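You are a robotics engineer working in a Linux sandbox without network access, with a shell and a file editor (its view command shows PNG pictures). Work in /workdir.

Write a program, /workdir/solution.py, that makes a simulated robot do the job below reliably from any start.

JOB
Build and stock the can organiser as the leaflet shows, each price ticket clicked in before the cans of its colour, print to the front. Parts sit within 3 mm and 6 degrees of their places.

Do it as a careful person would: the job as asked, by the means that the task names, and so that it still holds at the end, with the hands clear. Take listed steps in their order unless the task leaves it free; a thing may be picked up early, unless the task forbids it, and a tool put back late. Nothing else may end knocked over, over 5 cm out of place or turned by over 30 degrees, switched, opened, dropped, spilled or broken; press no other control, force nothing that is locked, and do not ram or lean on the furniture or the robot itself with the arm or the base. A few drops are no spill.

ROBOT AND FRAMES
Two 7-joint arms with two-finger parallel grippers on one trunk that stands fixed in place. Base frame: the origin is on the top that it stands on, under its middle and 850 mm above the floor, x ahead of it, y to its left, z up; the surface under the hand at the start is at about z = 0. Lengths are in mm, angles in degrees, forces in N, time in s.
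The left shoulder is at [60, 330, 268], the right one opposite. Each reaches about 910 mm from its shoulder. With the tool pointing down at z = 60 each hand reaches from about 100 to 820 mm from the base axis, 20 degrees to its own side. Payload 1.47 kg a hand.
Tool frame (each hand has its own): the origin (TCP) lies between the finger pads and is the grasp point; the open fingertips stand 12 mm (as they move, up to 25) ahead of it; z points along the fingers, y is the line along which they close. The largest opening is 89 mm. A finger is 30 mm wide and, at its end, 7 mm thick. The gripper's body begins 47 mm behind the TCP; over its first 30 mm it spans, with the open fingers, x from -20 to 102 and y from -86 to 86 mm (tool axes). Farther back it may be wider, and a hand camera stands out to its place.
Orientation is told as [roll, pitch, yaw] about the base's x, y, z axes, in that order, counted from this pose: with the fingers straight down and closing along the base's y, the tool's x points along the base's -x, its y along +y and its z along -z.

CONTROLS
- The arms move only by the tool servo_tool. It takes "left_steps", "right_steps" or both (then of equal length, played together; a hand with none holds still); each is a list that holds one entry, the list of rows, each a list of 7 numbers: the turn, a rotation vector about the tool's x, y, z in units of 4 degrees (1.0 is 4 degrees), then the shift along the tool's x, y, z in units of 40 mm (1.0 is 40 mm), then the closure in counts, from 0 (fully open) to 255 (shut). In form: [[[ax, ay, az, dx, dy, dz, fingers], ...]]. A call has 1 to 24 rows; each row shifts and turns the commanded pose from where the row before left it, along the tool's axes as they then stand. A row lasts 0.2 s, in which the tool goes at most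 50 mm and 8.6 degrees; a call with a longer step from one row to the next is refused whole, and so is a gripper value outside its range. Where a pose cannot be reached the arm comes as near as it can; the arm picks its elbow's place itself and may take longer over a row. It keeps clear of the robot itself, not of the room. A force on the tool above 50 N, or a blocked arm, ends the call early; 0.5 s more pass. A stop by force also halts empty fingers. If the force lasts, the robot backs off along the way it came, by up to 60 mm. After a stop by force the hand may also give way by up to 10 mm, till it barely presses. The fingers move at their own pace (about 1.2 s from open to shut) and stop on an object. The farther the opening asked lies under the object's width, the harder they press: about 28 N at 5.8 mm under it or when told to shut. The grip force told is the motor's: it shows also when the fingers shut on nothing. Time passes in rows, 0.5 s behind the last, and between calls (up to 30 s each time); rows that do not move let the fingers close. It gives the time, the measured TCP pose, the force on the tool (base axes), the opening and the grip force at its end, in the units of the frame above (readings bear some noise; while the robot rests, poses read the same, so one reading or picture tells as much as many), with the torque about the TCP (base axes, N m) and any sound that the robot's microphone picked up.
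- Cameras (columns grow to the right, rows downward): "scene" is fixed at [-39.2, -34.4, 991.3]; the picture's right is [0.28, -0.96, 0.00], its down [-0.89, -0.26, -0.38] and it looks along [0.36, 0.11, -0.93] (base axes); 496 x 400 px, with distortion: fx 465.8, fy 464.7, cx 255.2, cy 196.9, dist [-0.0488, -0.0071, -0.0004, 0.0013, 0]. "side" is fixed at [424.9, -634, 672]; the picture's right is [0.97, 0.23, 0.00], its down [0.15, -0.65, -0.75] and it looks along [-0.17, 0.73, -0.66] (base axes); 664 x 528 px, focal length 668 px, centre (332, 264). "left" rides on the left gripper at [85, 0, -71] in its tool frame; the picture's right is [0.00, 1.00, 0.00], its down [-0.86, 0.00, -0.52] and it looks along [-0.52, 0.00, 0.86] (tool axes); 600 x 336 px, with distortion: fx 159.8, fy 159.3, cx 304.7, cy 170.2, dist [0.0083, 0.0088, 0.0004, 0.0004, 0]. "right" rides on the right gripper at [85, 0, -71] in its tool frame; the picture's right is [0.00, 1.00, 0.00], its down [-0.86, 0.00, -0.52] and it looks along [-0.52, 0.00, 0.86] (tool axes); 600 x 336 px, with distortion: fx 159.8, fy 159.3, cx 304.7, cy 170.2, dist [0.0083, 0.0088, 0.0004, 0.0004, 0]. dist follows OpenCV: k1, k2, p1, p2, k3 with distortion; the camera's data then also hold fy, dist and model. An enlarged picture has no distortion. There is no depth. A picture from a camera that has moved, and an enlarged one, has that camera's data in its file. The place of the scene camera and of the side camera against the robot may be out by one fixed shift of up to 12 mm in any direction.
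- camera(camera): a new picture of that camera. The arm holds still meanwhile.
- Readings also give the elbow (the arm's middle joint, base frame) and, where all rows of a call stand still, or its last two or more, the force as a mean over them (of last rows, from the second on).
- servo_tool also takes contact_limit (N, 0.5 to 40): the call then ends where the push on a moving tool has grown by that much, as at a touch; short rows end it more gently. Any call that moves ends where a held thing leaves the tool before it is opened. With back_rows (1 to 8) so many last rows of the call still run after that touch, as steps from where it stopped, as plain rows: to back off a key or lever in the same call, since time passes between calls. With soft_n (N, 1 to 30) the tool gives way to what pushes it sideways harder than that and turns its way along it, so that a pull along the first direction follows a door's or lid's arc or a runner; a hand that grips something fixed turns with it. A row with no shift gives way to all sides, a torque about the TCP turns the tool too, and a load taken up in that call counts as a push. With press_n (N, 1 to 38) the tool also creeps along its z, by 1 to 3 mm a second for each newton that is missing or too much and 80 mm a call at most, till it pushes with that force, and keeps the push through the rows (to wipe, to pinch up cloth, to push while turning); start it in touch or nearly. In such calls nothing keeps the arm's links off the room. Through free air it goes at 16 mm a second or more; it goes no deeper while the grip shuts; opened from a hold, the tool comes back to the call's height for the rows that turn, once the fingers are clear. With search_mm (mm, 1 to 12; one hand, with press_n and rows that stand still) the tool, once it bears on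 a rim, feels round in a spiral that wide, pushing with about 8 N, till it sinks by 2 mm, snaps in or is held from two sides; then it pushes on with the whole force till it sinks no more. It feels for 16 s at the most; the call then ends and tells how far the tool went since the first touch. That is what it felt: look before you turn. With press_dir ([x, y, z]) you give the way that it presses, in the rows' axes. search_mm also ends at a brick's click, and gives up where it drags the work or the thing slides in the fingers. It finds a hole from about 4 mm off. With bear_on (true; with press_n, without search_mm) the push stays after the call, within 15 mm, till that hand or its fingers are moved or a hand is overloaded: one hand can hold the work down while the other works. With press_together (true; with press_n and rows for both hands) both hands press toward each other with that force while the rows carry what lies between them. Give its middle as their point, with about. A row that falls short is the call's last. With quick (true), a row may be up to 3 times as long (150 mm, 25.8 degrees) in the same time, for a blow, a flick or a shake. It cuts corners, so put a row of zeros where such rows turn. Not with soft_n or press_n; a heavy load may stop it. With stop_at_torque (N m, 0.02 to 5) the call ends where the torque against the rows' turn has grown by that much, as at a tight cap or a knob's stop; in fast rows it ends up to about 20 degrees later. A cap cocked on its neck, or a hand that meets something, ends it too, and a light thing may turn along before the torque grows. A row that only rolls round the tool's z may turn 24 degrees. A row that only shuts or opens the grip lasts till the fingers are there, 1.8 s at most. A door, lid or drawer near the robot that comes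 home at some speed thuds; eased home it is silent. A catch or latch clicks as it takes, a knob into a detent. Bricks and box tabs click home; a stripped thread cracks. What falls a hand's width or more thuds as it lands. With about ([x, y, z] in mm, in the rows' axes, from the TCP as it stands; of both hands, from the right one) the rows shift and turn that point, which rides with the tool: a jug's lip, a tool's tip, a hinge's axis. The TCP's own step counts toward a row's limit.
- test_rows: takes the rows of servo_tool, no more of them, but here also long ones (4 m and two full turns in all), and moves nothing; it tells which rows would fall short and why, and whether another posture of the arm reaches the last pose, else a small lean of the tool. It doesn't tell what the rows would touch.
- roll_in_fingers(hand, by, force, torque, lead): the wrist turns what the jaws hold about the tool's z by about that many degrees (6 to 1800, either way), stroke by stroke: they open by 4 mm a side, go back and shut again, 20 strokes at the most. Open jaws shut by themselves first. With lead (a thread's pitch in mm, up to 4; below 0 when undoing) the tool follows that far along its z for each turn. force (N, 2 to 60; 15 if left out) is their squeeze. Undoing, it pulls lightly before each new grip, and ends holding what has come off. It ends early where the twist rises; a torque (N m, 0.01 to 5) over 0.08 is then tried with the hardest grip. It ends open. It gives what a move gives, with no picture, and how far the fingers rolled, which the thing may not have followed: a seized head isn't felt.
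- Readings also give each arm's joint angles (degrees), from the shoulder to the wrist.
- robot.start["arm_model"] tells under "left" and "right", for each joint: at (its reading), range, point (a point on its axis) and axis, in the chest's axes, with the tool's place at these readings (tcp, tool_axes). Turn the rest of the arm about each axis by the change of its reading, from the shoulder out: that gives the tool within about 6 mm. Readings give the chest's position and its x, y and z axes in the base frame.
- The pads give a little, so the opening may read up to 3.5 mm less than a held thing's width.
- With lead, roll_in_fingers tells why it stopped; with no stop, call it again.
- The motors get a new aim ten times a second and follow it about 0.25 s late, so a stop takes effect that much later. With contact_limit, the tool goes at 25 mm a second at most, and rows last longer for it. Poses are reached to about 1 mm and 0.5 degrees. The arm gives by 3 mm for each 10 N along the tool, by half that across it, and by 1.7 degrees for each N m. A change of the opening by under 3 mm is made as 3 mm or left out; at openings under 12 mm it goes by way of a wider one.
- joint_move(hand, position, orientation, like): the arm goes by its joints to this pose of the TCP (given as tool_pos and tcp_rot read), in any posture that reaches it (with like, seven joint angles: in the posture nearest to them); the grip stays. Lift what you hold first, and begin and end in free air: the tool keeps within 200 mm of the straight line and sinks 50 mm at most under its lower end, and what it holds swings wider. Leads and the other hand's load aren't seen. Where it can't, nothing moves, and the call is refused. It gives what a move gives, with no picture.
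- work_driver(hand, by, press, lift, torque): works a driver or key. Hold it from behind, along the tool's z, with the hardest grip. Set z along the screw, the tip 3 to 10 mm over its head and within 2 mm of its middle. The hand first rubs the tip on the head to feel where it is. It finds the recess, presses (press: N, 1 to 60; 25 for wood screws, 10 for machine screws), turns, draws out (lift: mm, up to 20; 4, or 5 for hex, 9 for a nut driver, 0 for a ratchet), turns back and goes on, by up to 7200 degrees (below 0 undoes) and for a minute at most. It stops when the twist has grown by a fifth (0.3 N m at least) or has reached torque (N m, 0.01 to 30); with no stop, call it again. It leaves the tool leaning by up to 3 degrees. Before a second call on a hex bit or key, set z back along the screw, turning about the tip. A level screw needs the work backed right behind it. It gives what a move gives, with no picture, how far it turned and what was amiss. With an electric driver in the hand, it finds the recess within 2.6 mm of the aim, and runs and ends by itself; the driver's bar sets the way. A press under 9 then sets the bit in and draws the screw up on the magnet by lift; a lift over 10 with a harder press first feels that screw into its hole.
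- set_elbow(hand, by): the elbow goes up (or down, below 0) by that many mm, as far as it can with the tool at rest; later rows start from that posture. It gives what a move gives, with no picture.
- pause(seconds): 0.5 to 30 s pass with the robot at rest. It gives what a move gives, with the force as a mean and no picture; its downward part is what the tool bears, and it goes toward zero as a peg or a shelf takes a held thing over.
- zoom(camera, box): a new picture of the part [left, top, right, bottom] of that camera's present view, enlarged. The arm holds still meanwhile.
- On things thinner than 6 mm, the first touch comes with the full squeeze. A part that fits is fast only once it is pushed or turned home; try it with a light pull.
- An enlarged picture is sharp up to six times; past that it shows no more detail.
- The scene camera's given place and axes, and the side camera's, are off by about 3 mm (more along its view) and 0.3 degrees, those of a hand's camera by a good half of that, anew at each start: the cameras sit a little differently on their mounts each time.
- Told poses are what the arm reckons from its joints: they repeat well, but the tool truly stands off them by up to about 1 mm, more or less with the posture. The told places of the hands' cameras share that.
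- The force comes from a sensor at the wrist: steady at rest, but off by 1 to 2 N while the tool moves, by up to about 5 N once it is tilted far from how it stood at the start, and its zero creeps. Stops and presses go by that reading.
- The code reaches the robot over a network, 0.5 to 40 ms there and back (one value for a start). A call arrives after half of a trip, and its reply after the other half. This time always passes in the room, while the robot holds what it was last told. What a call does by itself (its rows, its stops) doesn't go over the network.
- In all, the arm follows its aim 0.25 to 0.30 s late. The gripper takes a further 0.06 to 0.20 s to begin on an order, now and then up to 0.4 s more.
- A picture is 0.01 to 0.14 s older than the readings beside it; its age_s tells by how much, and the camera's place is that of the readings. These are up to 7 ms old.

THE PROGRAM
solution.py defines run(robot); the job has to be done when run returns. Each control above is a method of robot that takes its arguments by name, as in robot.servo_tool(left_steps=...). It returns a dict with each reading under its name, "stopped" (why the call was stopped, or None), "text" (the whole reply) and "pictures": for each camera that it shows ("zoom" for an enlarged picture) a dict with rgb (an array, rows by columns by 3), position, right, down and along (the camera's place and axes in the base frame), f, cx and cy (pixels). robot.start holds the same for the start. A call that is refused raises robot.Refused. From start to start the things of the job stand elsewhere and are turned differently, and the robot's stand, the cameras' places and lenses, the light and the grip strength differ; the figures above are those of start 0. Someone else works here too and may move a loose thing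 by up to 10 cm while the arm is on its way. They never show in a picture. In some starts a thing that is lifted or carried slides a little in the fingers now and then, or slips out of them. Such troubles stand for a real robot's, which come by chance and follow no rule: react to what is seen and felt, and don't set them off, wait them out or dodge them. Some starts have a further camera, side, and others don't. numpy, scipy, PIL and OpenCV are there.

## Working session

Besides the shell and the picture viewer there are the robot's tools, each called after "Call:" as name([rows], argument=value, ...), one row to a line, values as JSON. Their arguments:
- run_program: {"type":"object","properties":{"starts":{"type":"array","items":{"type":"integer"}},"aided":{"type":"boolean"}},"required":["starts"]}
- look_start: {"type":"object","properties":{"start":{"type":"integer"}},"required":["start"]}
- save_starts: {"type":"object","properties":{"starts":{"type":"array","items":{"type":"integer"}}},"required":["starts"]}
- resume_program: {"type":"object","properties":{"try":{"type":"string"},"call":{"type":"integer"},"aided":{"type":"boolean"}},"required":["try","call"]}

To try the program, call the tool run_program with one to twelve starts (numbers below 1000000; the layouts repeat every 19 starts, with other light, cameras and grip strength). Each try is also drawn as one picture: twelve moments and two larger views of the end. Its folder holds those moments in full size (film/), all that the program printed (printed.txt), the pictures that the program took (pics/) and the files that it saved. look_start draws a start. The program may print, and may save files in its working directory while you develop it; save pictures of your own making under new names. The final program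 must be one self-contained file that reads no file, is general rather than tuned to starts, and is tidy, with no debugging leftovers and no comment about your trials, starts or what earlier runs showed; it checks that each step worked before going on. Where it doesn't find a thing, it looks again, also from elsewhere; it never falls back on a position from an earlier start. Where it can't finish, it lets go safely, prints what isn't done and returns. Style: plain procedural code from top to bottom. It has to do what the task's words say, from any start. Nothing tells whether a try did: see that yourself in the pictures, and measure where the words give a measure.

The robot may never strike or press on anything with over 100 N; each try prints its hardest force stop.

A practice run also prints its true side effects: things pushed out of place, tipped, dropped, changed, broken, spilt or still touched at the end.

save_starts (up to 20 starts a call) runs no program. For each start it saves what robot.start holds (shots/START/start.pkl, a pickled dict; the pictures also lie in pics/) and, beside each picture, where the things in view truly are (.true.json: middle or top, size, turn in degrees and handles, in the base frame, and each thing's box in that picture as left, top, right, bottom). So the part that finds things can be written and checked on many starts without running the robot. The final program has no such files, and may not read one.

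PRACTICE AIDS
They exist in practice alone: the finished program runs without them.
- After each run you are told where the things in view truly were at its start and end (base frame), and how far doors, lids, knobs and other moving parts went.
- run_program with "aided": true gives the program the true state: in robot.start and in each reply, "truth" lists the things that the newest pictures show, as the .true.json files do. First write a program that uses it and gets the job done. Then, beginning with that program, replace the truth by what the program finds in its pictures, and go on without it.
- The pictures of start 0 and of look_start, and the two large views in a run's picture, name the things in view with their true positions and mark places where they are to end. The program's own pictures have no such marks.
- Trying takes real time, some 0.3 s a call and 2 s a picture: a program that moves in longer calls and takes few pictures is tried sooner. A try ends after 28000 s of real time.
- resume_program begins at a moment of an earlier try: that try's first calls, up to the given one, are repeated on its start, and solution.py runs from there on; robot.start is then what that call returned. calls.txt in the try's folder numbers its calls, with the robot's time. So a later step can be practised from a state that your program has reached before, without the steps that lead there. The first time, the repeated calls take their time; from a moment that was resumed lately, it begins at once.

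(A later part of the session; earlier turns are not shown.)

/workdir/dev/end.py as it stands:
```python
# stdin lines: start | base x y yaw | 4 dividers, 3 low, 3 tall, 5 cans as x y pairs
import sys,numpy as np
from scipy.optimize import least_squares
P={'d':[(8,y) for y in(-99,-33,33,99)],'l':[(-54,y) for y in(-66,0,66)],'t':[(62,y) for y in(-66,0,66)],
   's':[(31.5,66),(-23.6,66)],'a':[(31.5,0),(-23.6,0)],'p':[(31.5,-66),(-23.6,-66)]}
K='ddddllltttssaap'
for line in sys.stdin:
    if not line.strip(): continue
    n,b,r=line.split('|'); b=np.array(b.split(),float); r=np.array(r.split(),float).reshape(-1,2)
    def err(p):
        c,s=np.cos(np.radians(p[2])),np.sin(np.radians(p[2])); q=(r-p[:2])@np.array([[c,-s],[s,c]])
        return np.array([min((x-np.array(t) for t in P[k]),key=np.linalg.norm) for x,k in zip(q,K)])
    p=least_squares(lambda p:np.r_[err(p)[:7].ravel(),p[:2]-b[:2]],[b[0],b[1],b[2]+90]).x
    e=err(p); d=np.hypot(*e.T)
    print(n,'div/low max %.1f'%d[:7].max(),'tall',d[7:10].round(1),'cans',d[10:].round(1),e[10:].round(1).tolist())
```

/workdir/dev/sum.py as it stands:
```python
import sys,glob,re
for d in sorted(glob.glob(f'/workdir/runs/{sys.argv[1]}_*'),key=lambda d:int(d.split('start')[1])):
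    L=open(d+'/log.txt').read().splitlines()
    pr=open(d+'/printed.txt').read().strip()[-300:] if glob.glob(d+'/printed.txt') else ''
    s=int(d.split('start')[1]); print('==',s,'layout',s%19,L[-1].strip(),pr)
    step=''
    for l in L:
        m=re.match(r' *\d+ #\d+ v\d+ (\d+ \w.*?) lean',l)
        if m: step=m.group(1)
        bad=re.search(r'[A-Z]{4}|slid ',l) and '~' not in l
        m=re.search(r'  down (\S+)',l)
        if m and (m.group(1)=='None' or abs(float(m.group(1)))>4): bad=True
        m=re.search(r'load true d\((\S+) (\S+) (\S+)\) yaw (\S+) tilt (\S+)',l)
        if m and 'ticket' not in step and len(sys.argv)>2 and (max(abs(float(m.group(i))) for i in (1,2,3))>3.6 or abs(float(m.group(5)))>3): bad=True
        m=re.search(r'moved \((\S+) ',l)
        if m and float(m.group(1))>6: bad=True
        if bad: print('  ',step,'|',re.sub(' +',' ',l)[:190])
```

Call:
run_program(starts=[112,113,114,115,116,117,118,122,123,126,127,130])

```text
start 112: the program ran to its end; ended at 695 s after 494 calls; force stops 0; side effects: none; picture: runs/029_start112/film.png
truly, at the start (base frame, mm): organiser base middle [286.0, 256.0, 9.0], turned -90.0 degrees; lane divider middle [355.0, 591.0, 39.0], turned 0.0 degrees; lane divider middle [355.0, 535.0, 39.0], turned 0.0 degrees; lane divider middle [355.0, 479.0, 39.0], turned 0.0 degrees; lane divider middle [355.0, 423.0, 39.0], turned 0.0 degrees; low stop middle [205.0, 579.0, 31.0], turned -90.0 degrees; low stop middle [205.0, 507.0, 31.0], turned -90.0 degrees; low stop middle [205.0, 435.0, 31.0], turned -90.0 degrees; tall stop middle [250.0, 579.0, 49.0], turned -90.0 degrees; tall stop middle [250.0, 507.0, 49.0], turned -90.0 degrees; tall stop middle [250.0, 435.0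, 49.0], turned -90.0 degrees; stout can middle [273.0, -70.0, 72.0], turned -4.0 degrees; stout can middle [383.0, 67.0, 72.0], turned -29.0 degrees; pale ale can middle [283.0, 74.0, 72.0], turned 21.0 degrees; pale ale can middle [378.0, -5.0, 72.0], turned -4.0 degrees; pilsner can middle [278.0, 2.0, 72.0], turned 46.0 degrees
truly, at the end (base frame, mm): organiser base middle [330.0, 256.0, 9.0], turned -91.0 degrees; lane divider middle [336.0, 158.0, 41.0], turned 179.0 degrees; lane divider middle [337.0, 223.0, 41.0], turned -1.0 degrees; lane divider middle [338.0, 289.0, 41.0], turned -1.0 degrees; lane divider middle [338.0, 355.0, 41.0], turned -1.0 degrees; low stop middle [275.0, 191.0, 33.0], turned -91.0 degrees; low stop middle [276.0, 257.0, 33.0], turned 89.0 degrees; low stop middle [276.0, 322.0, 33.0], turned 89.0 degrees; tall stop middle [392.0, 256.0, 51.0], turned -91.0 degrees; tall stop middle [391.0, 190.0, 51.0], turned -91.0 degrees; tall stop middle [393.0, 321.0, 51.0], turned -91.0 degrees; stout can middle [363.0, 322.0, 74.0], turned 1.0 degrees; stout can middle [308.0, 324.0, 74.0], turned 0.0 degrees; pale ale can middle [307.0, 256.0, 74.0], turned 0.0 degrees; pale ale can middle [362.0, 255.0, 74.0], turned 0.0 degrees; pilsner can middle [306.0, 191.0, 74.0], turned -1.0 degrees
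The organiser is built and stocked.

start 113: the program ran to its end; ended at 768 s after 520 calls; force stops 0; side effects: none; picture: runs/029_start113/film.png
truly, at the start (base frame, mm): organiser base middle [233.0, 45.0, 9.0], turned 167.0 degrees; lane divider middle [363.0, 394.0, 39.0], turned -5.0 degrees; lane divider middle [358.0, 339.0, 39.0], turned -5.0 degrees; lane divider middle [353.0, 283.0, 39.0], turned -5.0 degrees; lane divider middle [348.0, 227.0, 39.0], turned -5.0 degrees; low stop middle [213.0, 396.0, 31.0], turned -95.0 degrees; low stop middle [206.0, 324.0, 31.0], turned -95.0 degrees; low stop middle [200.0, 252.0, 31.0], turned -95.0 degrees; tall stop middle [258.0, 392.0, 49.0], turned -95.0 degrees; tall stop middle [251.0, 320.0, 49.0], turned -95.0 degrees; tall stop middle [245.0, 248.0, 49.0], turned -95.0 degrees; stout can middle [278.0, -274.0, 72.0], turned -2.0 degrees; stout can middle [383.0, -134.0, 72.0], turned -27.0 degrees; pale ale can middle [283.0, -130.0, 72.0], turned 23.0 degrees; pale ale can middle [381.0, -205.0, 72.0], turned -2.0 degrees; pilsner can middle [281.0, -202.0, 72.0], turned 48.0 degrees
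truly, at the end (base frame, mm): organiser base middle [233.0, 45.0, 9.0], turned 167.0 degrees; lane divider middle [135.0, 60.0, 41.0], turned -103.0 degrees; lane divider middle [199.0, 44.0, 41.0], turned -103.0 degrees; lane divider middle [264.0, 29.0, 41.0], turned -103.0 degrees; lane divider middle [328.0, 15.0, 41.0], turned -103.0 degrees; low stop middle [181.0, 112.0, 33.0], turned -13.0 degrees; low stop middle [246.0, 98.0, 33.0], turned -13.0 degrees; low stop middle [310.0, 83.0, 33.0], turned 167.0 degrees; tall stop middle [219.0, -16.0, 51.0], turned -13.0 degrees; tall stop middle [154.0, 0.0, 51.0], turned -13.0 degrees; tall stop middle [284.0, -30.0, 51.0], turned 167.0 degrees; stout can middle [290.0, -1.0, 74.0], turned 76.0 degrees; stout can middle [302.0, 52.0, 74.0], turned 77.0 degrees; pale ale can middle [238.0, 68.0, 74.0], turned 77.0 degrees; pale ale can middle [226.0, 14.0, 74.0], turned 77.0 degrees; pilsner can middle [174.0, 83.0, 74.0], turned 74.0 degrees
The organiser is built and stocked.

start 114: the program ran to its end; ended at 786 s after 528 calls; force stops 0; side effects: none; picture: runs/029_start114/film.png
truly, at the start (base frame, mm): organiser base middle [287.0, 57.0, 9.0], turned -89.0 degrees; lane divider middle [355.0, 391.0, 39.0], turned 0.0 degrees; lane divider middle [355.0, 335.0, 39.0], turned 0.0 degrees; lane divider middle [355.0, 279.0, 39.0], turned 0.0 degrees; lane divider middle [355.0, 223.0, 39.0], turned 0.0 degrees; low stop middle [205.0, 379.0, 31.0], turned -90.0 degrees; low stop middle [205.0, 307.0, 31.0], turned -90.0 degrees; low stop middle [205.0, 235.0, 31.0], turned -90.0 degrees; tall stop middle [250.0, 379.0, 49.0], turned -90.0 degrees; tall stop middle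 [250.0, 307.0, 49.0], turned -90.0 degrees; tall stop middle [250.0, 235.0, 49.0], turned -90.0 degrees; stout can middle [285.0, -274.0, 72.0], turned 4.0 degrees; stout can middle [375.0, -124.0, 72.0], turned -21.0 degrees; pale ale can middle [276.0, -130.0, 72.0], turned 29.0 degrees; pale ale can middle [380.0, -196.0, 72.0], turned 4.0 degrees; pilsner can middle [280.0, -202.0, 72.0], turned 54.0 degrees
truly, at the end (base frame, mm): organiser base middle [286.0, 58.0, 9.0], turned -90.0 degrees; lane divider middle [295.0, -41.0, 41.0], turned 0.0 degrees; lane divider middle [294.0, 25.0, 41.0], turned -180.0 degrees; lane divider middle [294.0, 91.0, 41.0], turned 0.0 degrees; lane divider middle [294.0, 157.0, 41.0], turned 0.0 degrees; low stop middle [233.0, -8.0, 33.0], turned 90.0 degrees; low stop middle [232.0, 58.0, 33.0], turned -90.0 degrees; low stop middle [232.0, 123.0, 33.0], turned -90.0 degrees; tall stop middle [348.0, 59.0, 51.0], turned -89.0 degrees; tall stop middle [349.0, -7.0, 51.0], turned -90.0 degrees; tall stop middle [348.0, 125.0, 51.0], turned -90.0 degrees; stout can middle [318.0, 124.0, 74.0], turned 2.0 degrees; stout can middle [262.0, 124.0, 74.0], turned 0.0 degrees; pale ale can middle [264.0, 57.0, 74.0], turned -2.0 degrees; pale ale can middle [318.0, 58.0, 74.0], turned 1.0 degrees; pilsner can middle [264.0, -8.0, 74.0], turned -3.0 degrees
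The organiser is built and stocked.

start 115: the program ran to its end; ended at 754 s after 499 calls; force stops 0; side effects: none; picture: runs/029_start115/film.png
truly, at the start (base frame, mm): organiser base middle [266.0, 48.0, 9.0], turned -94.0 degrees; lane divider middle [347.0, 390.0, 39.0], turned -3.0 degrees; lane divider middle [344.0, 334.0, 39.0], turned -3.0 degrees; lane divider middle [341.0, 278.0, 39.0], turned -3.0 degrees; lane divider middle [338.0, 222.0, 39.0], turned -3.0 degrees; low stop middle [197.0, 386.0, 31.0], turned -93.0 degrees; low stop middle [193.0, 314.0, 31.0], turned -93.0 degrees; low stop middle [189.0, 242.0, 31.0], turned -93.0 degrees; tall stop middle [242.0, 384.0, 49.0], turned -93.0 degrees; tall stop middle [238.0, 312.0, 49.0], turned -93.0 degrees; tall stop middle [234.0, 240.0, 49.0], turned -93.0 degrees; stout can middle [274.0, -273.0, 72.0], turned 0.0 degrees; stout can middle [382.0, -121.0, 72.0], turned -96.0 degrees; pale ale can middle [273.0, -129.0, 72.0], turned 25.0 degrees; pale ale can middle [373.0, -201.0, 72.0], turned 0.0 degrees; pilsner can middle [273.0, -201.0, 72.0], turned 50.0 degrees
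truly, at the end (base frame, mm): organiser base middle [266.0, 48.0, 9.0], turned -94.0 degrees; lane divider middle [267.0, -52.0, 41.0], turned 176.0 degrees; lane divider middle [272.0, 14.0, 41.0], turned 176.0 degrees; lane divider middle [277.0, 80.0, 41.0], turned 176.0 degrees; lane divider middle [282.0, 146.0, 41.0], turned -4.0 degrees; low stop middle [217.0, 118.0, 33.0], turned -94.0 degrees; low stop middle [208.0, -14.0, 33.0], turned 86.0 degrees; low stop middle [213.0, 52.0, 33.0], turned -94.0 degrees; tall stop middle [328.0, 44.0, 51.0], turned -94.0 degrees; tall stop middle [324.0, -22.0, 51.0], turned -94.0 degrees; tall stop middle [333.0, 110.0, 51.0], turned -94.0 degrees; stout can middle [303.0, 111.0, 74.0], turned -4.0 degrees; stout can middle [247.0, 115.0, 74.0], turned -5.0 degrees; pale ale can middle [243.0, 49.0, 74.0], turned -5.0 degrees; pale ale can middle [297.0, 46.0, 74.0], turned -4.0 degrees; pilsner can middle [238.0, -17.0, 74.0], turned 175.0 degrees
The organiser is built and stocked.

start 116: the program ran to its end; ended at 769 s after 519 calls; force stops 0; side effects: none; picture: runs/029_start116/film.png
truly, at the start (base frame, mm): organiser base middle [252.0, 72.0, 9.0], turned 175.0 degrees; lane divider middle [354.0, 394.0, 39.0], turned 3.0 degrees; lane divider middle [357.0, 338.0, 39.0], turned 3.0 degrees; lane divider middle [360.0, 282.0, 39.0], turned 3.0 degrees; lane divider middle [363.0, 227.0, 39.0], turned 3.0 degrees; low stop middle [205.0, 375.0, 31.0], turned -87.0 degrees; low stop middle [208.0, 303.0, 31.0], turned -87.0 degrees; low stop middle [212.0, 231.0, 31.0], turned -87.0 degrees; tall stop middle [250.0, 377.0, 49.0], turned -87.0 degrees; tall stop middle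 [253.0, 305.0, 49.0], turned -87.0 degrees; tall stop middle [257.0, 233.0, 49.0], turned -87.0 degrees; stout can middle [280.0, -279.0, 72.0], turned 0.0 degrees; stout can middle [380.0, -135.0, 72.0], turned -25.0 degrees; pale ale can middle [280.0, -135.0, 72.0], turned 25.0 degrees; pale ale can middle [380.0, -207.0, 72.0], turned 0.0 degrees; pilsner can middle [280.0, -207.0, 72.0], turned 50.0 degrees
truly, at the end (base frame, mm): organiser base middle [252.0, 72.0, 9.0], turned 175.0 degrees; lane divider middle [153.0, 73.0, 41.0], turned -95.0 degrees; lane divider middle [219.0, 67.0, 41.0], turned -95.0 degrees; lane divider middle [285.0, 61.0, 41.0], turned 85.0 degrees; lane divider middle [350.0, 56.0, 41.0], turned 85.0 degrees; low stop middle [192.0, 132.0, 33.0], turned -5.0 degrees; low stop middle [257.0, 126.0, 33.0], turned 175.0 degrees; low stop middle [323.0, 121.0, 33.0], turned 175.0 degrees; tall stop middle [247.0, 11.0, 51.0], turned -5.0 degrees; tall stop middle [182.0, 16.0, 51.0], turned -5.0 degrees; tall stop middle [313.0, 5.0, 51.0], turned 175.0 degrees; stout can middle [316.0, 36.0, 74.0], turned 86.0 degrees; stout can middle [320.0, 90.0, 74.0], turned 82.0 degrees; pale ale can middle [255.0, 95.0, 74.0], turned 82.0 degrees; pale ale can middle [250.0, 42.0, 74.0], turned 86.0 degrees; pilsner can middle [188.0, 102.0, 74.0], turned 85.0 degrees
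The organiser is built and stocked.

start 117: the program ran to its end; ended at 784 s after 553 calls; force stops 0; side effects: none; picture: runs/029_start117/film.png
truly, at the start (base frame, mm): organiser base middle [284.0, 253.0, 9.0], turned -88.0 degrees; lane divider middle [335.0, 597.0, 39.0], turned 4.0 degrees; lane divider middle [339.0, 541.0, 39.0], turned 4.0 degrees; lane divider middle [343.0, 485.0, 39.0], turned 4.0 degrees; lane divider middle [347.0, 429.0, 39.0], turned 4.0 degrees; low stop middle [187.0, 574.0, 31.0], turned -86.0 degrees; low stop middle [192.0, 502.0, 31.0], turned -86.0 degrees; low stop middle [197.0, 430.0, 31.0], turned -86.0 degrees; tall stop middle [232.0, 577.0, 49.0], turned -86.0 degrees; tall stop middle [237.0, 505.0, 49.0], turned -86.0 degrees; tall stop middle [242.0, 434.0, 49.0], turned -86.0 degrees; stout can middle [280.0, -79.0, 72.0], turned 0.0 degrees; stout can middle [380.0, 65.0, 72.0], turned -25.0 degrees; pale ale can middle [280.0, 65.0, 72.0], turned 25.0 degrees; pale ale can middle [380.0, -7.0, 72.0], turned 0.0 degrees; pilsner can middle [280.0, -7.0, 72.0], turned 50.0 degrees
truly, at the end (base frame, mm): organiser base middle [331.0, 253.0, 9.0], turned -88.0 degrees; lane divider middle [341.0, 154.0, 41.0], turned -178.0 degrees; lane divider middle [339.0, 220.0, 41.0], turned 2.0 degrees; lane divider middle [337.0, 286.0, 41.0], turned -178.0 degrees; lane divider middle [335.0, 352.0, 41.0], turned 2.0 degrees; low stop middle [279.0, 185.0, 33.0], turned -88.0 degrees; low stop middle [277.0, 250.0, 33.0], turned 92.0 degrees; low stop middle [275.0, 316.0, 33.0], turned 92.0 degrees; tall stop middle [393.0, 254.0, 51.0], turned -88.0 degrees; tall stop middle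 [397.0, 189.0, 51.0], turned -88.0 degrees; tall stop middle [394.0, 320.0, 51.0], turned -88.0 degrees; stout can middle [361.0, 318.0, 74.0], turned 2.0 degrees; stout can middle [305.0, 318.0, 74.0], turned 1.0 degrees; pale ale can middle [307.0, 252.0, 74.0], turned 2.0 degrees; pale ale can middle [362.0, 253.0, 74.0], turned 1.0 degrees; pilsner can middle [309.0, 186.0, 74.0], turned 3.0 degrees
The organiser is built and stocked.

start 118: the program ran to its end; ended at 649 s after 472 calls; force stops 0; side effects: none; picture: runs/029_start118/film.png
truly, at the start (base frame, mm): organiser base middle [259.0, 265.0, 9.0], turned -88.0 degrees; lane divider middle [355.0, 591.0, 39.0], turned 0.0 degrees; lane divider middle [355.0, 535.0, 39.0], turned 0.0 degrees; lane divider middle [355.0, 479.0, 39.0], turned 0.0 degrees; lane divider middle [355.0, 423.0, 39.0], turned 0.0 degrees; low stop middle [205.0, 579.0, 31.0], turned -90.0 degrees; low stop middle [205.0, 507.0, 31.0], turned -90.0 degrees; low stop middle [205.0, 435.0, 31.0], turned -90.0 degrees; tall stop middle [250.0, 579.0, 49.0], turned -90.0 degrees; tall stop middle [250.0, 507.0, 49.0], turned -90.0 degrees; tall stop middle [250.0, 435.0, 49.0], turned -90.0 degrees; stout can middle [280.0, -79.0, 72.0], turned 0.0 degrees; stout can middle [364.0, 76.0, 72.0], turned -8.0 degrees; pale ale can middle [280.0, 65.0, 72.0], turned 25.0 degrees; pale ale can middle [380.0, -7.0, 72.0], turned 0.0 degrees; pilsner can middle [280.0, -7.0, 72.0], turned 50.0 degrees
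truly, at the end (base frame, mm): organiser base middle [329.0, 264.0, 9.0], turned -88.0 degrees; lane divider middle [341.0, 165.0, 41.0], turned 1.0 degrees; lane divider middle [338.0, 231.0, 41.0], turned -178.0 degrees; lane divider middle [337.0, 297.0, 41.0], turned 2.0 degrees; lane divider middle [334.0, 363.0, 41.0], turned 2.0 degrees; low stop middle [277.0, 196.0, 33.0], turned -88.0 degrees; low stop middle [275.0, 262.0, 33.0], turned 92.0 degrees; low stop middle [274.0, 328.0, 33.0], turned -89.0 degrees; tall stop middle [392.0, 265.0, 51.0], turned -88.0 degrees; tall stop middle [393.0, 200.0, 51.0], turned -88.0 degrees; tall stop middle [390.0, 331.0, 51.0], turned -88.0 degrees; stout can middle [359.0, 331.0, 74.0], turned 3.0 degrees; stout can middle [303.0, 329.0, 74.0], turned 3.0 degrees; pale ale can middle [306.0, 263.0, 74.0], turned 2.0 degrees; pale ale can middle [361.0, 264.0, 74.0], turned 3.0 degrees; pilsner can middle [308.0, 197.0, 74.0], turned -1.0 degrees
The organiser is built and stocked.

start 122: the program ran to its end; ended at 757 s after 539 calls; force stops 0; side effects: none; picture: runs/029_start122/film.png
truly, at the start (base frame, mm): organiser base middle [256.0, 259.0, 9.0], turned -87.0 degrees; lane divider middle [355.0, 591.0, 39.0], turned 0.0 degrees; lane divider middle [355.0, 535.0, 39.0], turned 0.0 degrees; lane divider middle [355.0, 479.0, 39.0], turned 0.0 degrees; lane divider middle [355.0, 423.0, 39.0], turned 0.0 degrees; low stop middle [205.0, 579.0, 31.0], turned -90.0 degrees; low stop middle [205.0, 507.0, 31.0], turned -90.0 degrees; low stop middle [205.0, 435.0, 31.0], turned -90.0 degrees; tall stop middle [250.0, 579.0, 49.0], turned -90.0 degrees; tall stop middle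 [250.0, 507.0, 49.0], turned -90.0 degrees; tall stop middle [250.0, 435.0, 49.0], turned -90.0 degrees; stout can middle [280.0, -79.0, 72.0], turned 0.0 degrees; stout can middle [380.0, 65.0, 72.0], turned -25.0 degrees; pale ale can middle [267.0, 82.0, 72.0], turned -157.0 degrees; pale ale can middle [380.0, -7.0, 72.0], turned 0.0 degrees; pilsner can middle [280.0, -7.0, 72.0], turned 50.0 degrees
truly, at the end (base frame, mm): organiser base middle [325.0, 259.0, 9.0], turned -87.0 degrees; lane divider middle [338.0, 160.0, 41.0], turned 3.0 degrees; lane divider middle [335.0, 227.0, 41.0], turned -177.0 degrees; lane divider middle [332.0, 292.0, 41.0], turned -177.0 degrees; lane divider middle [329.0, 358.0, 41.0], turned 3.0 degrees; low stop middle [274.0, 191.0, 33.0], turned -87.0 degrees; low stop middle [271.0, 256.0, 33.0], turned 93.0 degrees; low stop middle [268.0, 322.0, 33.0], turned -87.0 degrees; tall stop middle [387.0, 262.0, 51.0], turned -87.0 degrees; tall stop middle [390.0, 196.0, 51.0], turned -87.0 degrees; tall stop middle [387.0, 328.0, 51.0], turned -87.0 degrees; stout can middle [353.0, 326.0, 74.0], turned 3.0 degrees; stout can middle [299.0, 324.0, 74.0], turned 2.0 degrees; pale ale can middle [302.0, 258.0, 74.0], turned -179.0 degrees; pale ale can middle [357.0, 261.0, 74.0], turned 5.0 degrees; pilsner can middle [306.0, 192.0, 74.0], turned 3.0 degrees
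The organiser is built and stocked.

start 123: the program ran to its end; ended at 704 s after 481 calls; force stops 0; side effects: none; picture: runs/029_start123/film.png
truly, at the start (base frame, mm): organiser base middle [266.0, 151.0, 9.0], turned -93.0 degrees; lane divider middle [351.0, 487.0, 39.0], turned -5.0 degrees; lane divider middle [346.0, 431.0, 39.0], turned -5.0 degrees; lane divider middle [341.0, 375.0, 39.0], turned -5.0 degrees; lane divider middle [335.0, 319.0, 39.0], turned -5.0 degrees; low stop middle [201.0, 489.0, 31.0], turned -95.0 degrees; low stop middle [194.0, 417.0, 31.0], turned -95.0 degrees; low stop middle [187.0, 346.0, 31.0], turned -95.0 degrees; tall stop middle [246.0, 485.0, 49.0], turned -95.0 degrees; tall stop middle [239.0, 413.0, 49.0], turned -95.0 degrees; tall stop middle [232.0, 341.0, 49.0], turned -95.0 degrees; stout can middle [280.0, -179.0, 72.0], turned 0.0 degrees; stout can middle [370.0, -26.0, 72.0], turned -90.0 degrees; pale ale can middle [280.0, -35.0, 72.0], turned 25.0 degrees; pale ale can middle [380.0, -107.0, 72.0], turned 0.0 degrees; pilsner can middle [280.0, -107.0, 72.0], turned 50.0 degrees
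truly, at the end (base frame, mm): organiser base middle [266.0, 151.0, 9.0], turned -93.0 degrees; lane divider middle [270.0, 52.0, 41.0], turned 177.0 degrees; lane divider middle [273.0, 118.0, 41.0], turned 177.0 degrees; lane divider middle [277.0, 184.0, 41.0], turned 177.0 degrees; lane divider middle [280.0, 250.0, 41.0], turned -3.0 degrees; low stop middle [209.0, 88.0, 33.0], turned -93.0 degrees; low stop middle [213.0, 154.0, 33.0], turned -93.0 degrees; low stop middle [215.0, 220.0, 33.0], turned 87.0 degrees; tall stop middle [328.0, 148.0, 51.0], turned -93.0 degrees; tall stop middle [325.0, 83.0, 51.0], turned -93.0 degrees; tall stop middle [332.0, 214.0, 51.0], turned -93.0 degrees; stout can middle [301.0, 215.0, 74.0], turned -2.0 degrees; stout can middle [246.0, 218.0, 74.0], turned -3.0 degrees; pale ale can middle [244.0, 152.0, 74.0], turned -2.0 degrees; pale ale can middle [298.0, 150.0, 74.0], turned -3.0 degrees; pilsner can middle [240.0, 86.0, 74.0], turned -179.0 degrees
The organiser is built and stocked.

start 126: the program ran to its end; ended at 721 s after 522 calls; force stops 0; side effects: none; picture: runs/029_start126/film.png
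truly, at the start (base frame, mm): organiser base middle [322.0, 221.0, 9.0], turned 3.0 degrees; lane divider middle [349.0, 548.0, 39.0], turned 0.0 degrees; lane divider middle [349.0, 492.0, 39.0], turned 0.0 degrees; lane divider middle [349.0, 436.0, 39.0], turned 0.0 degrees; lane divider middle [349.0, 380.0, 39.0], turned 0.0 degrees; low stop middle [199.0, 536.0, 31.0], turned -90.0 degrees; low stop middle [199.0, 464.0, 31.0], turned -90.0 degrees; low stop middle [199.0, 392.0, 31.0], turned -90.0 degrees; tall stop middle [244.0, 536.0, 49.0], turned -90.0 degrees; tall stop middle [244.0, 464.0, 49.0], turned -90.0 degrees; tall stop middle [244.0, 392.0, 49.0], turned -90.0 degrees; stout can middle [280.0, -129.0, 72.0], turned 0.0 degrees; stout can middle [373.0, 30.0, 72.0], turned -72.0 degrees; pale ale can middle [280.0, 15.0, 72.0], turned 25.0 degrees; pale ale can middle [380.0, -57.0, 72.0], turned 0.0 degrees; pilsner can middle [280.0, -57.0, 72.0], turned 50.0 degrees
truly, at the end (base frame, mm): organiser base middle [303.0, 223.0, 9.0], turned 6.0 degrees; lane divider middle [401.0, 241.0, 41.0], turned -85.0 degrees; lane divider middle [335.0, 234.0, 41.0], turned -85.0 degrees; lane divider middle [270.0, 228.0, 41.0], turned -84.0 degrees; lane divider middle [204.0, 222.0, 41.0], turned -84.0 degrees; low stop middle [375.0, 176.0, 33.0], turned -175.0 degrees; low stop middle [309.0, 170.0, 33.0], turned -174.0 degrees; low stop middle [243.0, 163.0, 33.0], turned -174.0 degrees; tall stop middle [298.0, 285.0, 51.0], turned -175.0 degrees; tall stop middle [363.0, 291.0, 51.0], turned -175.0 degrees; tall stop middle [232.0, 278.0, 51.0], turned -176.0 degrees; stout can middle [235.0, 248.0, 74.0], turned -84.0 degrees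; stout can middle [240.0, 194.0, 74.0], turned -84.0 degrees; pale ale can middle [306.0, 200.0, 74.0], turned 93.0 degrees; pale ale can middle [301.0, 254.0, 74.0], turned 96.0 degrees; pilsner can middle [372.0, 206.0, 74.0], turned 96.0 degrees
The organiser is built and stocked.

start 127: the program ran to its end; ended at 687 s after 482 calls; force stops 0; side effects: none; picture: runs/029_start127/film.png
truly, at the start (base frame, mm): organiser base middle [254.0, 233.0, 9.0], turned 8.0 degrees; lane divider middle [355.0, 591.0, 39.0], turned 0.0 degrees; lane divider middle [355.0, 535.0, 39.0], turned 0.0 degrees; lane divider middle [355.0, 479.0, 39.0], turned 0.0 degrees; lane divider middle [355.0, 423.0, 39.0], turned 0.0 degrees; low stop middle [205.0, 579.0, 31.0], turned -90.0 degrees; low stop middle [205.0, 507.0, 31.0], turned -90.0 degrees; low stop middle [205.0, 435.0, 31.0], turned -90.0 degrees; tall stop middle [250.0, 579.0, 49.0], turned -90.0 degrees; tall stop middle [250.0, 507.0, 49.0], turned -90.0 degrees; tall stop middle [250.0, 435.0, 49.0], turned -90.0 degrees; stout can middle [280.0, -79.0, 72.0], turned 0.0 degrees; stout can middle [380.0, 65.0, 72.0], turned -25.0 degrees; pale ale can middle [280.0, 65.0, 72.0], turned 25.0 degrees; pale ale can middle [380.0, -7.0, 72.0], turned 0.0 degrees; pilsner can middle [280.0, -7.0, 72.0], turned 50.0 degrees
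truly, at the end (base frame, mm): organiser base middle [254.0, 233.0, 9.0], turned 8.0 degrees; lane divider middle [351.0, 254.0, 41.0], turned -82.0 degrees; lane divider middle [285.0, 245.0, 41.0], turned -82.0 degrees; lane divider middle [220.0, 237.0, 41.0], turned 98.0 degrees; lane divider middle [155.0, 228.0, 41.0], turned 98.0 degrees; low stop middle [326.0, 188.0, 33.0], turned -172.0 degrees; low stop middle [261.0, 179.0, 33.0], turned -172.0 degrees; low stop middle [195.0, 170.0, 33.0], turned -172.0 degrees; tall stop middle [246.0, 294.0, 51.0], turned 8.0 degrees; tall stop middle [310.0, 303.0, 51.0], turned -172.0 degrees; tall stop middle [180.0, 286.0, 51.0], turned -172.0 degrees; stout can middle [182.0, 255.0, 74.0], turned -81.0 degrees; stout can middle [192.0, 200.0, 74.0], turned -84.0 degrees; pale ale can middle [256.0, 210.0, 74.0], turned 96.0 degrees; pale ale can middle [250.0, 263.0, 74.0], turned 98.0 degrees; pilsner can middle [323.0, 219.0, 74.0], turned 96.0 degrees
The organiser is built and stocked.

start 130: the program ran to its end; ended at 794 s after 550 calls; force stops 0; side effects: none; picture: runs/029_start130/film.png
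truly, at the start (base frame, mm): organiser base middle [265.0, 246.0, 9.0], turned -2.0 degrees; lane divider middle [355.0, 591.0, 39.0], turned 0.0 degrees; lane divider middle [355.0, 535.0, 39.0], turned 0.0 degrees; lane divider middle [355.0, 479.0, 39.0], turned 0.0 degrees; lane divider middle [355.0, 423.0, 39.0], turned 0.0 degrees; low stop middle [205.0, 579.0, 31.0], turned -90.0 degrees; low stop middle [205.0, 507.0, 31.0], turned -90.0 degrees; low stop middle [205.0, 435.0, 31.0], turned -90.0 degrees; tall stop middle [250.0, 579.0, 49.0], turned -90.0 degrees; tall stop middle [250.0, 507.0, 49.0], turned -90.0 degrees; tall stop middle [250.0, 435.0, 49.0], turned -90.0 degrees; stout can middle [280.0, -79.0, 72.0], turned 0.0 degrees; stout can middle [380.0, 65.0, 72.0], turned -25.0 degrees; pale ale can middle [280.0, 65.0, 72.0], turned 25.0 degrees; pale ale can middle [380.0, -7.0, 72.0], turned 0.0 degrees; pilsner can middle [280.0, -7.0, 72.0], turned 50.0 degrees
truly, at the end (base frame, mm): organiser base middle [265.0, 246.0, 9.0], turned -2.0 degrees; lane divider middle [364.0, 250.0, 41.0], turned -92.0 degrees; lane divider middle [299.0, 253.0, 41.0], turned -92.0 degrees; lane divider middle [233.0, 255.0, 41.0], turned -92.0 degrees; lane divider middle [167.0, 257.0, 41.0], turned 88.0 degrees; low stop middle [329.0, 190.0, 33.0], turned 178.0 degrees; low stop middle [264.0, 192.0, 33.0], turned 178.0 degrees; low stop middle [198.0, 193.0, 33.0], turned 178.0 degrees; tall stop middle [267.0, 308.0, 51.0], turned 178.0 degrees; tall stop middle [333.0, 306.0, 51.0], turned -2.0 degrees; tall stop middle [201.0, 309.0, 51.0], turned 178.0 degrees; stout can middle [199.0, 279.0, 74.0], turned -92.0 degrees; stout can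 middle [200.0, 225.0, 74.0], turned -93.0 degrees; pale ale can middle [266.0, 222.0, 74.0], turned 88.0 degrees; pale ale can middle [267.0, 277.0, 74.0], turned 91.0 degrees; pilsner can middle [332.0, 220.0, 74.0], turned 90.0 degrees
The organiser is built and stocked.
```

```bash
cd /workdir && python3 dev/end.py <<'EOF' | cut -c1-150
112|330 256 -91|336 158 337 223 338 289 338 355 275 191 276 257 276 322 392 256 391 190 393 321 363 322 308 324 307 256 362 255 306 191
113|233 45 167|135 60 199 44 264 29 328 15 181 112 246 98 310 83 219 -16 154 0 284 -30 290 -1 302 52 238 68 226 14 174 83
114|286 58 -90|295 -41 294 25 294 91 294 157 233 -8 232 58 232 123 348 59 349 -7 348 125 318 124 262 124 264 57 318 58 264 -8
115|266 48 -94|267 -52 272 14 277 80 282 146 217 118 208 -14 213 52 328 44 324 -22 333 110 303 111 247 115 243 49 297 46 238 -17
116|252 72 175|153 73 219 67 285 61 350 56 192 132 257 126 323 121 247 11 182 16 313 5 316 36 320 90 255 95 250 42 188 102
117|331 253 -88|341 154 339 220 337 286 335 352 279 185 277 250 275 316 393 254 397 189 394 320 361 318 305 318 307 252 362 253 309 186
118|329 264 -88|341 165 338 231 337 297 334 363 277 196 275 262 274 328 392 265 393 200 390 331 359 331 303 329 306 263 361 264 308 197
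122|325 259 -87|338 160 335 227 332 292 329 358 274 191 271 256 268 322 387 262 390 196 387 328 353 326 299 324 302 258 357 261 306 192
123|266 151 -93|270 52 273 118 277 184 280 250 209 88 213 154 215 220 328 148 325 83 332 214 301 215 246 218 244 152 298 150 240 86
126|303 223 6|401 241 335 234 270 228 204 222 375 176 309 170 243 163 298 285 363 291 232 278 235 248 240 194 306 200 301 254 372 206
127|254 233 8|351 254 285 245 220 237 155 228 326 188 261 179 195 170 246 294 310 303 180 286 182 255 192 200 256 210 250 263 323 219
130|265 246 -2|364 250 299 253 233 255 167 257 329 190 264 192 198 193 267 308 333 306 201 309 199 279 200 225 266 222 267 277 332 220
EOF
python3 dev/sum.py 029 | cut -c1-170; echo; cat v/mc_a.txt v/mc_b.txt | wc -l; cat v/mc_a.txt v/mc_b.txt | grep -vE '^[0-9]+ ok .*\[\]$' | cut -c1-300
```

```text
112 div/low max 1.0 tall [0.6 0.4 1.1] cans [1.4 2.2 1.2 1.4 0.9] [[1.4, 0.1], [1.5, 1.6], [1.1, -0.4], [1.0, -0.9], [0.7, 0.6]]
113 div/low max 0.8 tall [0.6 1.2 0.5] cans [0.6 1.4 0.7 0.3 0.4] [[0.5, -0.4], [1.2, -0.7], [0.1, -0.7], [0.3, -0.2], [-0.1, -0.4]]
114 div/low max 0.7 tall [0.7 0.8 0.7] cans [0.6 0.3 1.6 0.3 1. ] [[0.6, -0.1], [-0.3, 0.2], [1.3, -0.8], [0.2, -0.1], [1.0, 0.2]]
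115 div/low max 0.6 tall [0.9 0.9 1. ] cans [0.3 0.9 0.6 1.  0.7] [[0.2, -0.2], [-0.8, -0.4], [0.1, -0.5], [-0.9, 0.5], [0.1, -0.7]]
116 div/low max 0.6 tall [0.5 0.7 0.2] cans [0.9 0.3 1.  1.1 0.9] [[-0.8, 0.4], [0.1, -0.3], [0.8, 0.6], [-1.1, 0.2], [-0.4, -0.8]]
117 div/low max 1.0 tall [0.8 2.4 3.8] cans [1.9 0.4 0.3 0.6 0.2] [[1.1, -1.6], [0.3, 0.3], [0.1, 0.2], [0.0, -0.6], [-0.1, 0.2]]
118 div/low max 0.7 tall [0.9 0.5 0.9] cans [0.4 0.7 0.2 0.7 0.2] [[0.2, 0.3], [-0.7, 0.0], [0.2, -0.0], [0.1, -0.7], [0.2, -0.1]]
122 div/low max 0.8 tall [0.3 0.3 2.9] cans [0.7 0.5 0.4 0.7 1.3] [[-0.7, -0.2], [0.4, 0.3], [0.4, 0.2], [0.3, 0.7], [1.3, 0.1]]
123 div/low max 0.9 tall [0.6 0.7 0.3] cans [0.8 0.5 1.1 0.3 0.6] [[-0.3, -0.7], [-0.3, -0.4], [1.0, -0.4], [-0.1, 0.2], [0.3, -0.6]]
126 div/low max 0.7 tall [0.7 0.5 0.6] cans [0.4 0.7 0.3 0.9 0.7] [[-0.2, -0.3], [0.7, -0.0], [0.2, -0.3], [-0.7, -0.6], [-0.3, -0.6]]
127 div/low max 0.8 tall [0.5 1.1 0.4] cans [2.2 1.  1.  1.2 1.1] [[-0.1, 2.2], [-0.9, -0.5], [0.6, 0.8], [-1.1, -0.2], [0.8, -0.8]]
130 div/low max 0.9 tall [0.5 0.5 0.9] cans [1.5 1.5 1.4 0.7 1.4] [[-0.4, 1.4], [0.8, -1.3], [-0.1, -1.4], [-0.2, -0.6], [-0.0, -1.4]]
== 112 layout 17 695 #494 v88 end 1325.2 The organiser is built and stocked.
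   5 low stop green left |  216 #166 v35 down 7.4 0 (-0.40 -0.60 -0.40) ()
   7 divider white left |  274 #207 v41 down 8.2 0 (-0.20 -1.1 -0.90) ()
   9 divider white left |  353 #260 v49 slid (45.7 -0.20 -0.50) (-17.0 0.50 9.7)
   9 divider white left |  369 #274 v53 SUSPECT 2
   9 divider white left |  374 #277 v54 RIGHTING
   9 divider white left |  386 #288 v56 SUSPECT 1
   9 divider white left |  389 #291 v57 RIGHTING
== 113 layout 18 768 #520 v88 end 1447.1 The organiser is built and stocked.
   3 low stop green right |  182 #142 v34 down 5.3 0 (1.3 -0.40 0.30) ()
   8 divider white left |  349 #256 v49 down 8.9 0 (-0.30 0.00 0.30) ()
   15 can black left |  585 #411 v73 RIGHTING
   18 ticket black left |  756 #515 v87 SUSPECT 15
== 114 layout 0 786 #528 v94 end 1462.9 The organiser is built and stocked.
   18 ticket black left |  691 #477 v84 LOST ticket black <212.1 -280.5 16.0|-86.3> None (snap)
== 115 layout 1 754 #499 v82 end 1385.8 The organiser is built and stocked.
   0 tall stop red right |  93 #76 v21 RIGHTING
== 116 layout 2 769 #519 v88 end 1415.9 The organiser is built and stocked.
   15 can black left |  576 #402 v73 RIGHTING
   18 ticket black left |  754 #514 v87 SUSPECT 15
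== 117 layout 3 784 #553 v97 end 1521.6 The organiser is built and stocked.
   1 tall stop red left |  112 #93 v24 down 17.0 0 (-0.50 -0.10 0.70) ()
   6 divider white left |  243 #185 v38 STOP servo_tool stopped in row 5 (left hand): the held thing left the tool; the commanded pose is now the measured one
   6 divider white left |  243 #185 v38 HEARD thud
   6 divider white left |  243 #185 v38 SLIPPED OUT (thud)
   6 divider white left |  263 #200 v40 down 4.3 0 (-0.10 0.70 0.30) ()
   7 divider white left |  291 #221 v43 down 6.1 0 (-0.50 0.80 -0.20) ()
   8 divider white left |  319 #242 v46 down 8.2 0 (-1.2 1.0 0.20) ()
   9 divider white left |  374 #277 v51 slid (48.0 -0.60 -0.30) (-13.4 1.3 8.6)
   9 divider white left |  382 #284 v53 RIGHTING
   9 divider white left |  404 #301 v57 SUSPECT 1
   13 can orange left |  538 #383 v69 down 6.6 (-0.10 0.20 -1.8) ()
   17 ticket orange left |  653 #462 v81 down 5.0 0 (1.2 0.30 -2.7) (snap)
   18 ticket black left |  696 #494 v87 SUSPECT 12
   18 ticket black left |  704 #497 v88 SUSPECT 13
   18 ticket black left |  711 #500 v89 RIGHTING
   18 ticket black left |  731 #515 v91 SUSPECT 11
   18 ticket black left |  736 #518 v92 RIGHTING
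   18 ticket black left |  755 #533 v94 SUSPECT 10
   18 ticket black left |  759 #536 v95 RIGHTING
== 118 layout 4 649 #472 v87 end 1222.3 The organiser is built and stocked.
   4 low stop green left |  222 #172 v38 slid (72.4 -1.7 -0.20) (-13.0 -0.50 7.4)
   18 ticket black left |  640 #467 v86 SUSPECT 12
== 122 layout 8 757 #539 v98 end 1437.2 The organiser is built and stocked.
   4 low stop green left |  230 #173 v38 slid (71.1 0.00 -0.30) (-15.3 0.00 11.1)
   4 low stop green left |  237 #180 v40 RIGHTING
   7 divider white left |  314 #239 v49 STOP servo_tool stopped in row 5 (left hand): the held thing left the tool; the commanded pose is now the measured one
   7 divider white left |  314 #239 v49 SLIPPED OUT ()
   9 divider white left |  403 #300 v60 SUSPECT 2
   9 divider white left |  408 #303 v61 RIGHTING
   9 divider white left |  420 #314 v63 SUSPECT 1
   9 divider white left |  423 #317 v64 RIGHTING
   18 ticket black left |  727 #519 v95 SUSPECT 10
   18 ticket black left |  734 #522 v96 RIGHTING
== 123 layout 9 704 #481 v84 end 1333.1 The organiser is built and stocked.
== 126 layout 12 721 #522 v90 end 1356.8 The organiser is built and stocked.
   3 low stop green left |  139 #116 v27 STOP servo_tool stopped in row 5 (left hand): the held thing left the tool; the commanded pose is now the measured one
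   3 low stop green left |  139 #116 v27 SLIPPED OUT ()
   3 low stop green left |  149 #124 v28 STOP servo_tool stopped in row 5 (left hand): the held thing left the tool; the commanded pose is now the measured one
   3 low stop green left |  149 #124 v28 SLIPPED OUT ()
   5 low stop green left |  249 #193 v38 slid (-22.5 -0.80 2.1) (11.3 -0.90 1.5)
   7 divider white left |  307 #235 v44 STOP servo_tool stopped in row 5 (left hand): the held thing left the tool; the commanded pose is now the measured one
   7 divider white left |  307 #235 v44 SLIPPED OUT ()
   12 can black left |  486 #359 v64 RIGHTING
   14 can blue left |  568 #415 v72 RIGHTING
   18 ticket black left |  706 #514 v88 SUSPECT 14
   18 ticket black left |  712 #517 v89 SUSPECT 11
== 127 layout 13 687 #482 v90 end 1300.9 The organiser is built and stocked.
   3 low stop green left |  174 #136 v33 STOP servo_tool stopped in row 4 (left hand): the held thing left the tool; the commanded pose is now the measured one
   3 low stop green left |  174 #136 v33 HEARD thud
   3 low stop green left |  174 #136 v33 down 36.9 0 (0.40 0.00 0.20) (thud)
   3 low stop green left |  176 #137 v33 SLIPPED OUT (thud)
   3 low stop green left |  176 #137 v33 LOST low stop green <205.2 579.6 16.0|-89.8> (326.3 187.5 126.4) (thud)
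   18 ticket black left |  676 #477 v89 SUSPECT 11
== 130 layout 16 794 #550 v94 end 1495.0 The organiser is built and stocked.
   1 tall stop red left |  112 #97 v27 STOP joint_move stopped (left hand): the held thing left the tool; the commanded pose is now the measured one
   1 tall stop red left |  112 #97 v27 HEARD thud
   1 tall stop red left |  112 #97 v27 SLIPPED OUT (thud)
   1 tall stop red left |  112 #97 v27 LOST tall stop red <249.8 507.3 16.0|-90.0> (332.6 305.8 126.6) (thud)
   1 tall stop red left |  149 #119 v32 NO DELIVERY None
   1 tall stop red left |  172 #131 v32 HANDED OVER True
   3 low stop green left |  246 #184 v39 down 25.3 0 (0.20 -0.20 0.60) ()
   5 low stop green left |  316 #229 v45 down 4.5 0 (0.00 -0.30 0.40) ()
   6 divider white left |  336 #245 v47 STOP servo_tool stopped in row 5 (left hand): the held thing left the tool; the commanded pose is now the measured one
   6 divider white left |  336 #245 v47 SLIPPED OUT ()
   9 divider white left |  447 #326 v61 SUSPECT 1
   11 can blue left |  512 #367 v67 down 6.1 (0.00 -0.10 -1.4) ()
   18 ticket black left |  750 #527 v91 SUSPECT 15
   18 ticket black left |  770 #536 v92 SUSPECT 13
   18 ticket black left |  775 #539 v93 SUSPECT 11

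82
25 FAIL no hand can bring a green low stop to its place step [5] S [0 0] base <338.6 64.1 18.0|-3.1> slid 0 x0 maxcost 24 stopovers 0 t 126 cpu 106 []
27 FAIL no hand can bring a green low stop to its place step [5] S [  0 200] base <191.5 242.4 18.0|8.1> slid 0 x0 maxcost 30 stopovers 0 t 130 cpu 10 []
113 ok S [0 0] base <264.5 41.3 18.0|-85.0> slid 0 x0 maxcost 53 stopovers 1 t 424 cpu 179 ['5 low stop green left lean (fallen 45.0 ']
127 ok S [0 0] base <334.0 65.1 18.0|-89.1> slid -26 x1 maxcost 48 stopovers 1 t 447 cpu 123 ['5 low stop green left lean (fallen 45.0 ']
142 FAIL no hand can bring a green low stop to its place step [5] S [0 0] base <224.2 44.4 18.0|11.4> slid 0 x0 maxcost 19 stopovers 0 t 115 cpu 119 []
```

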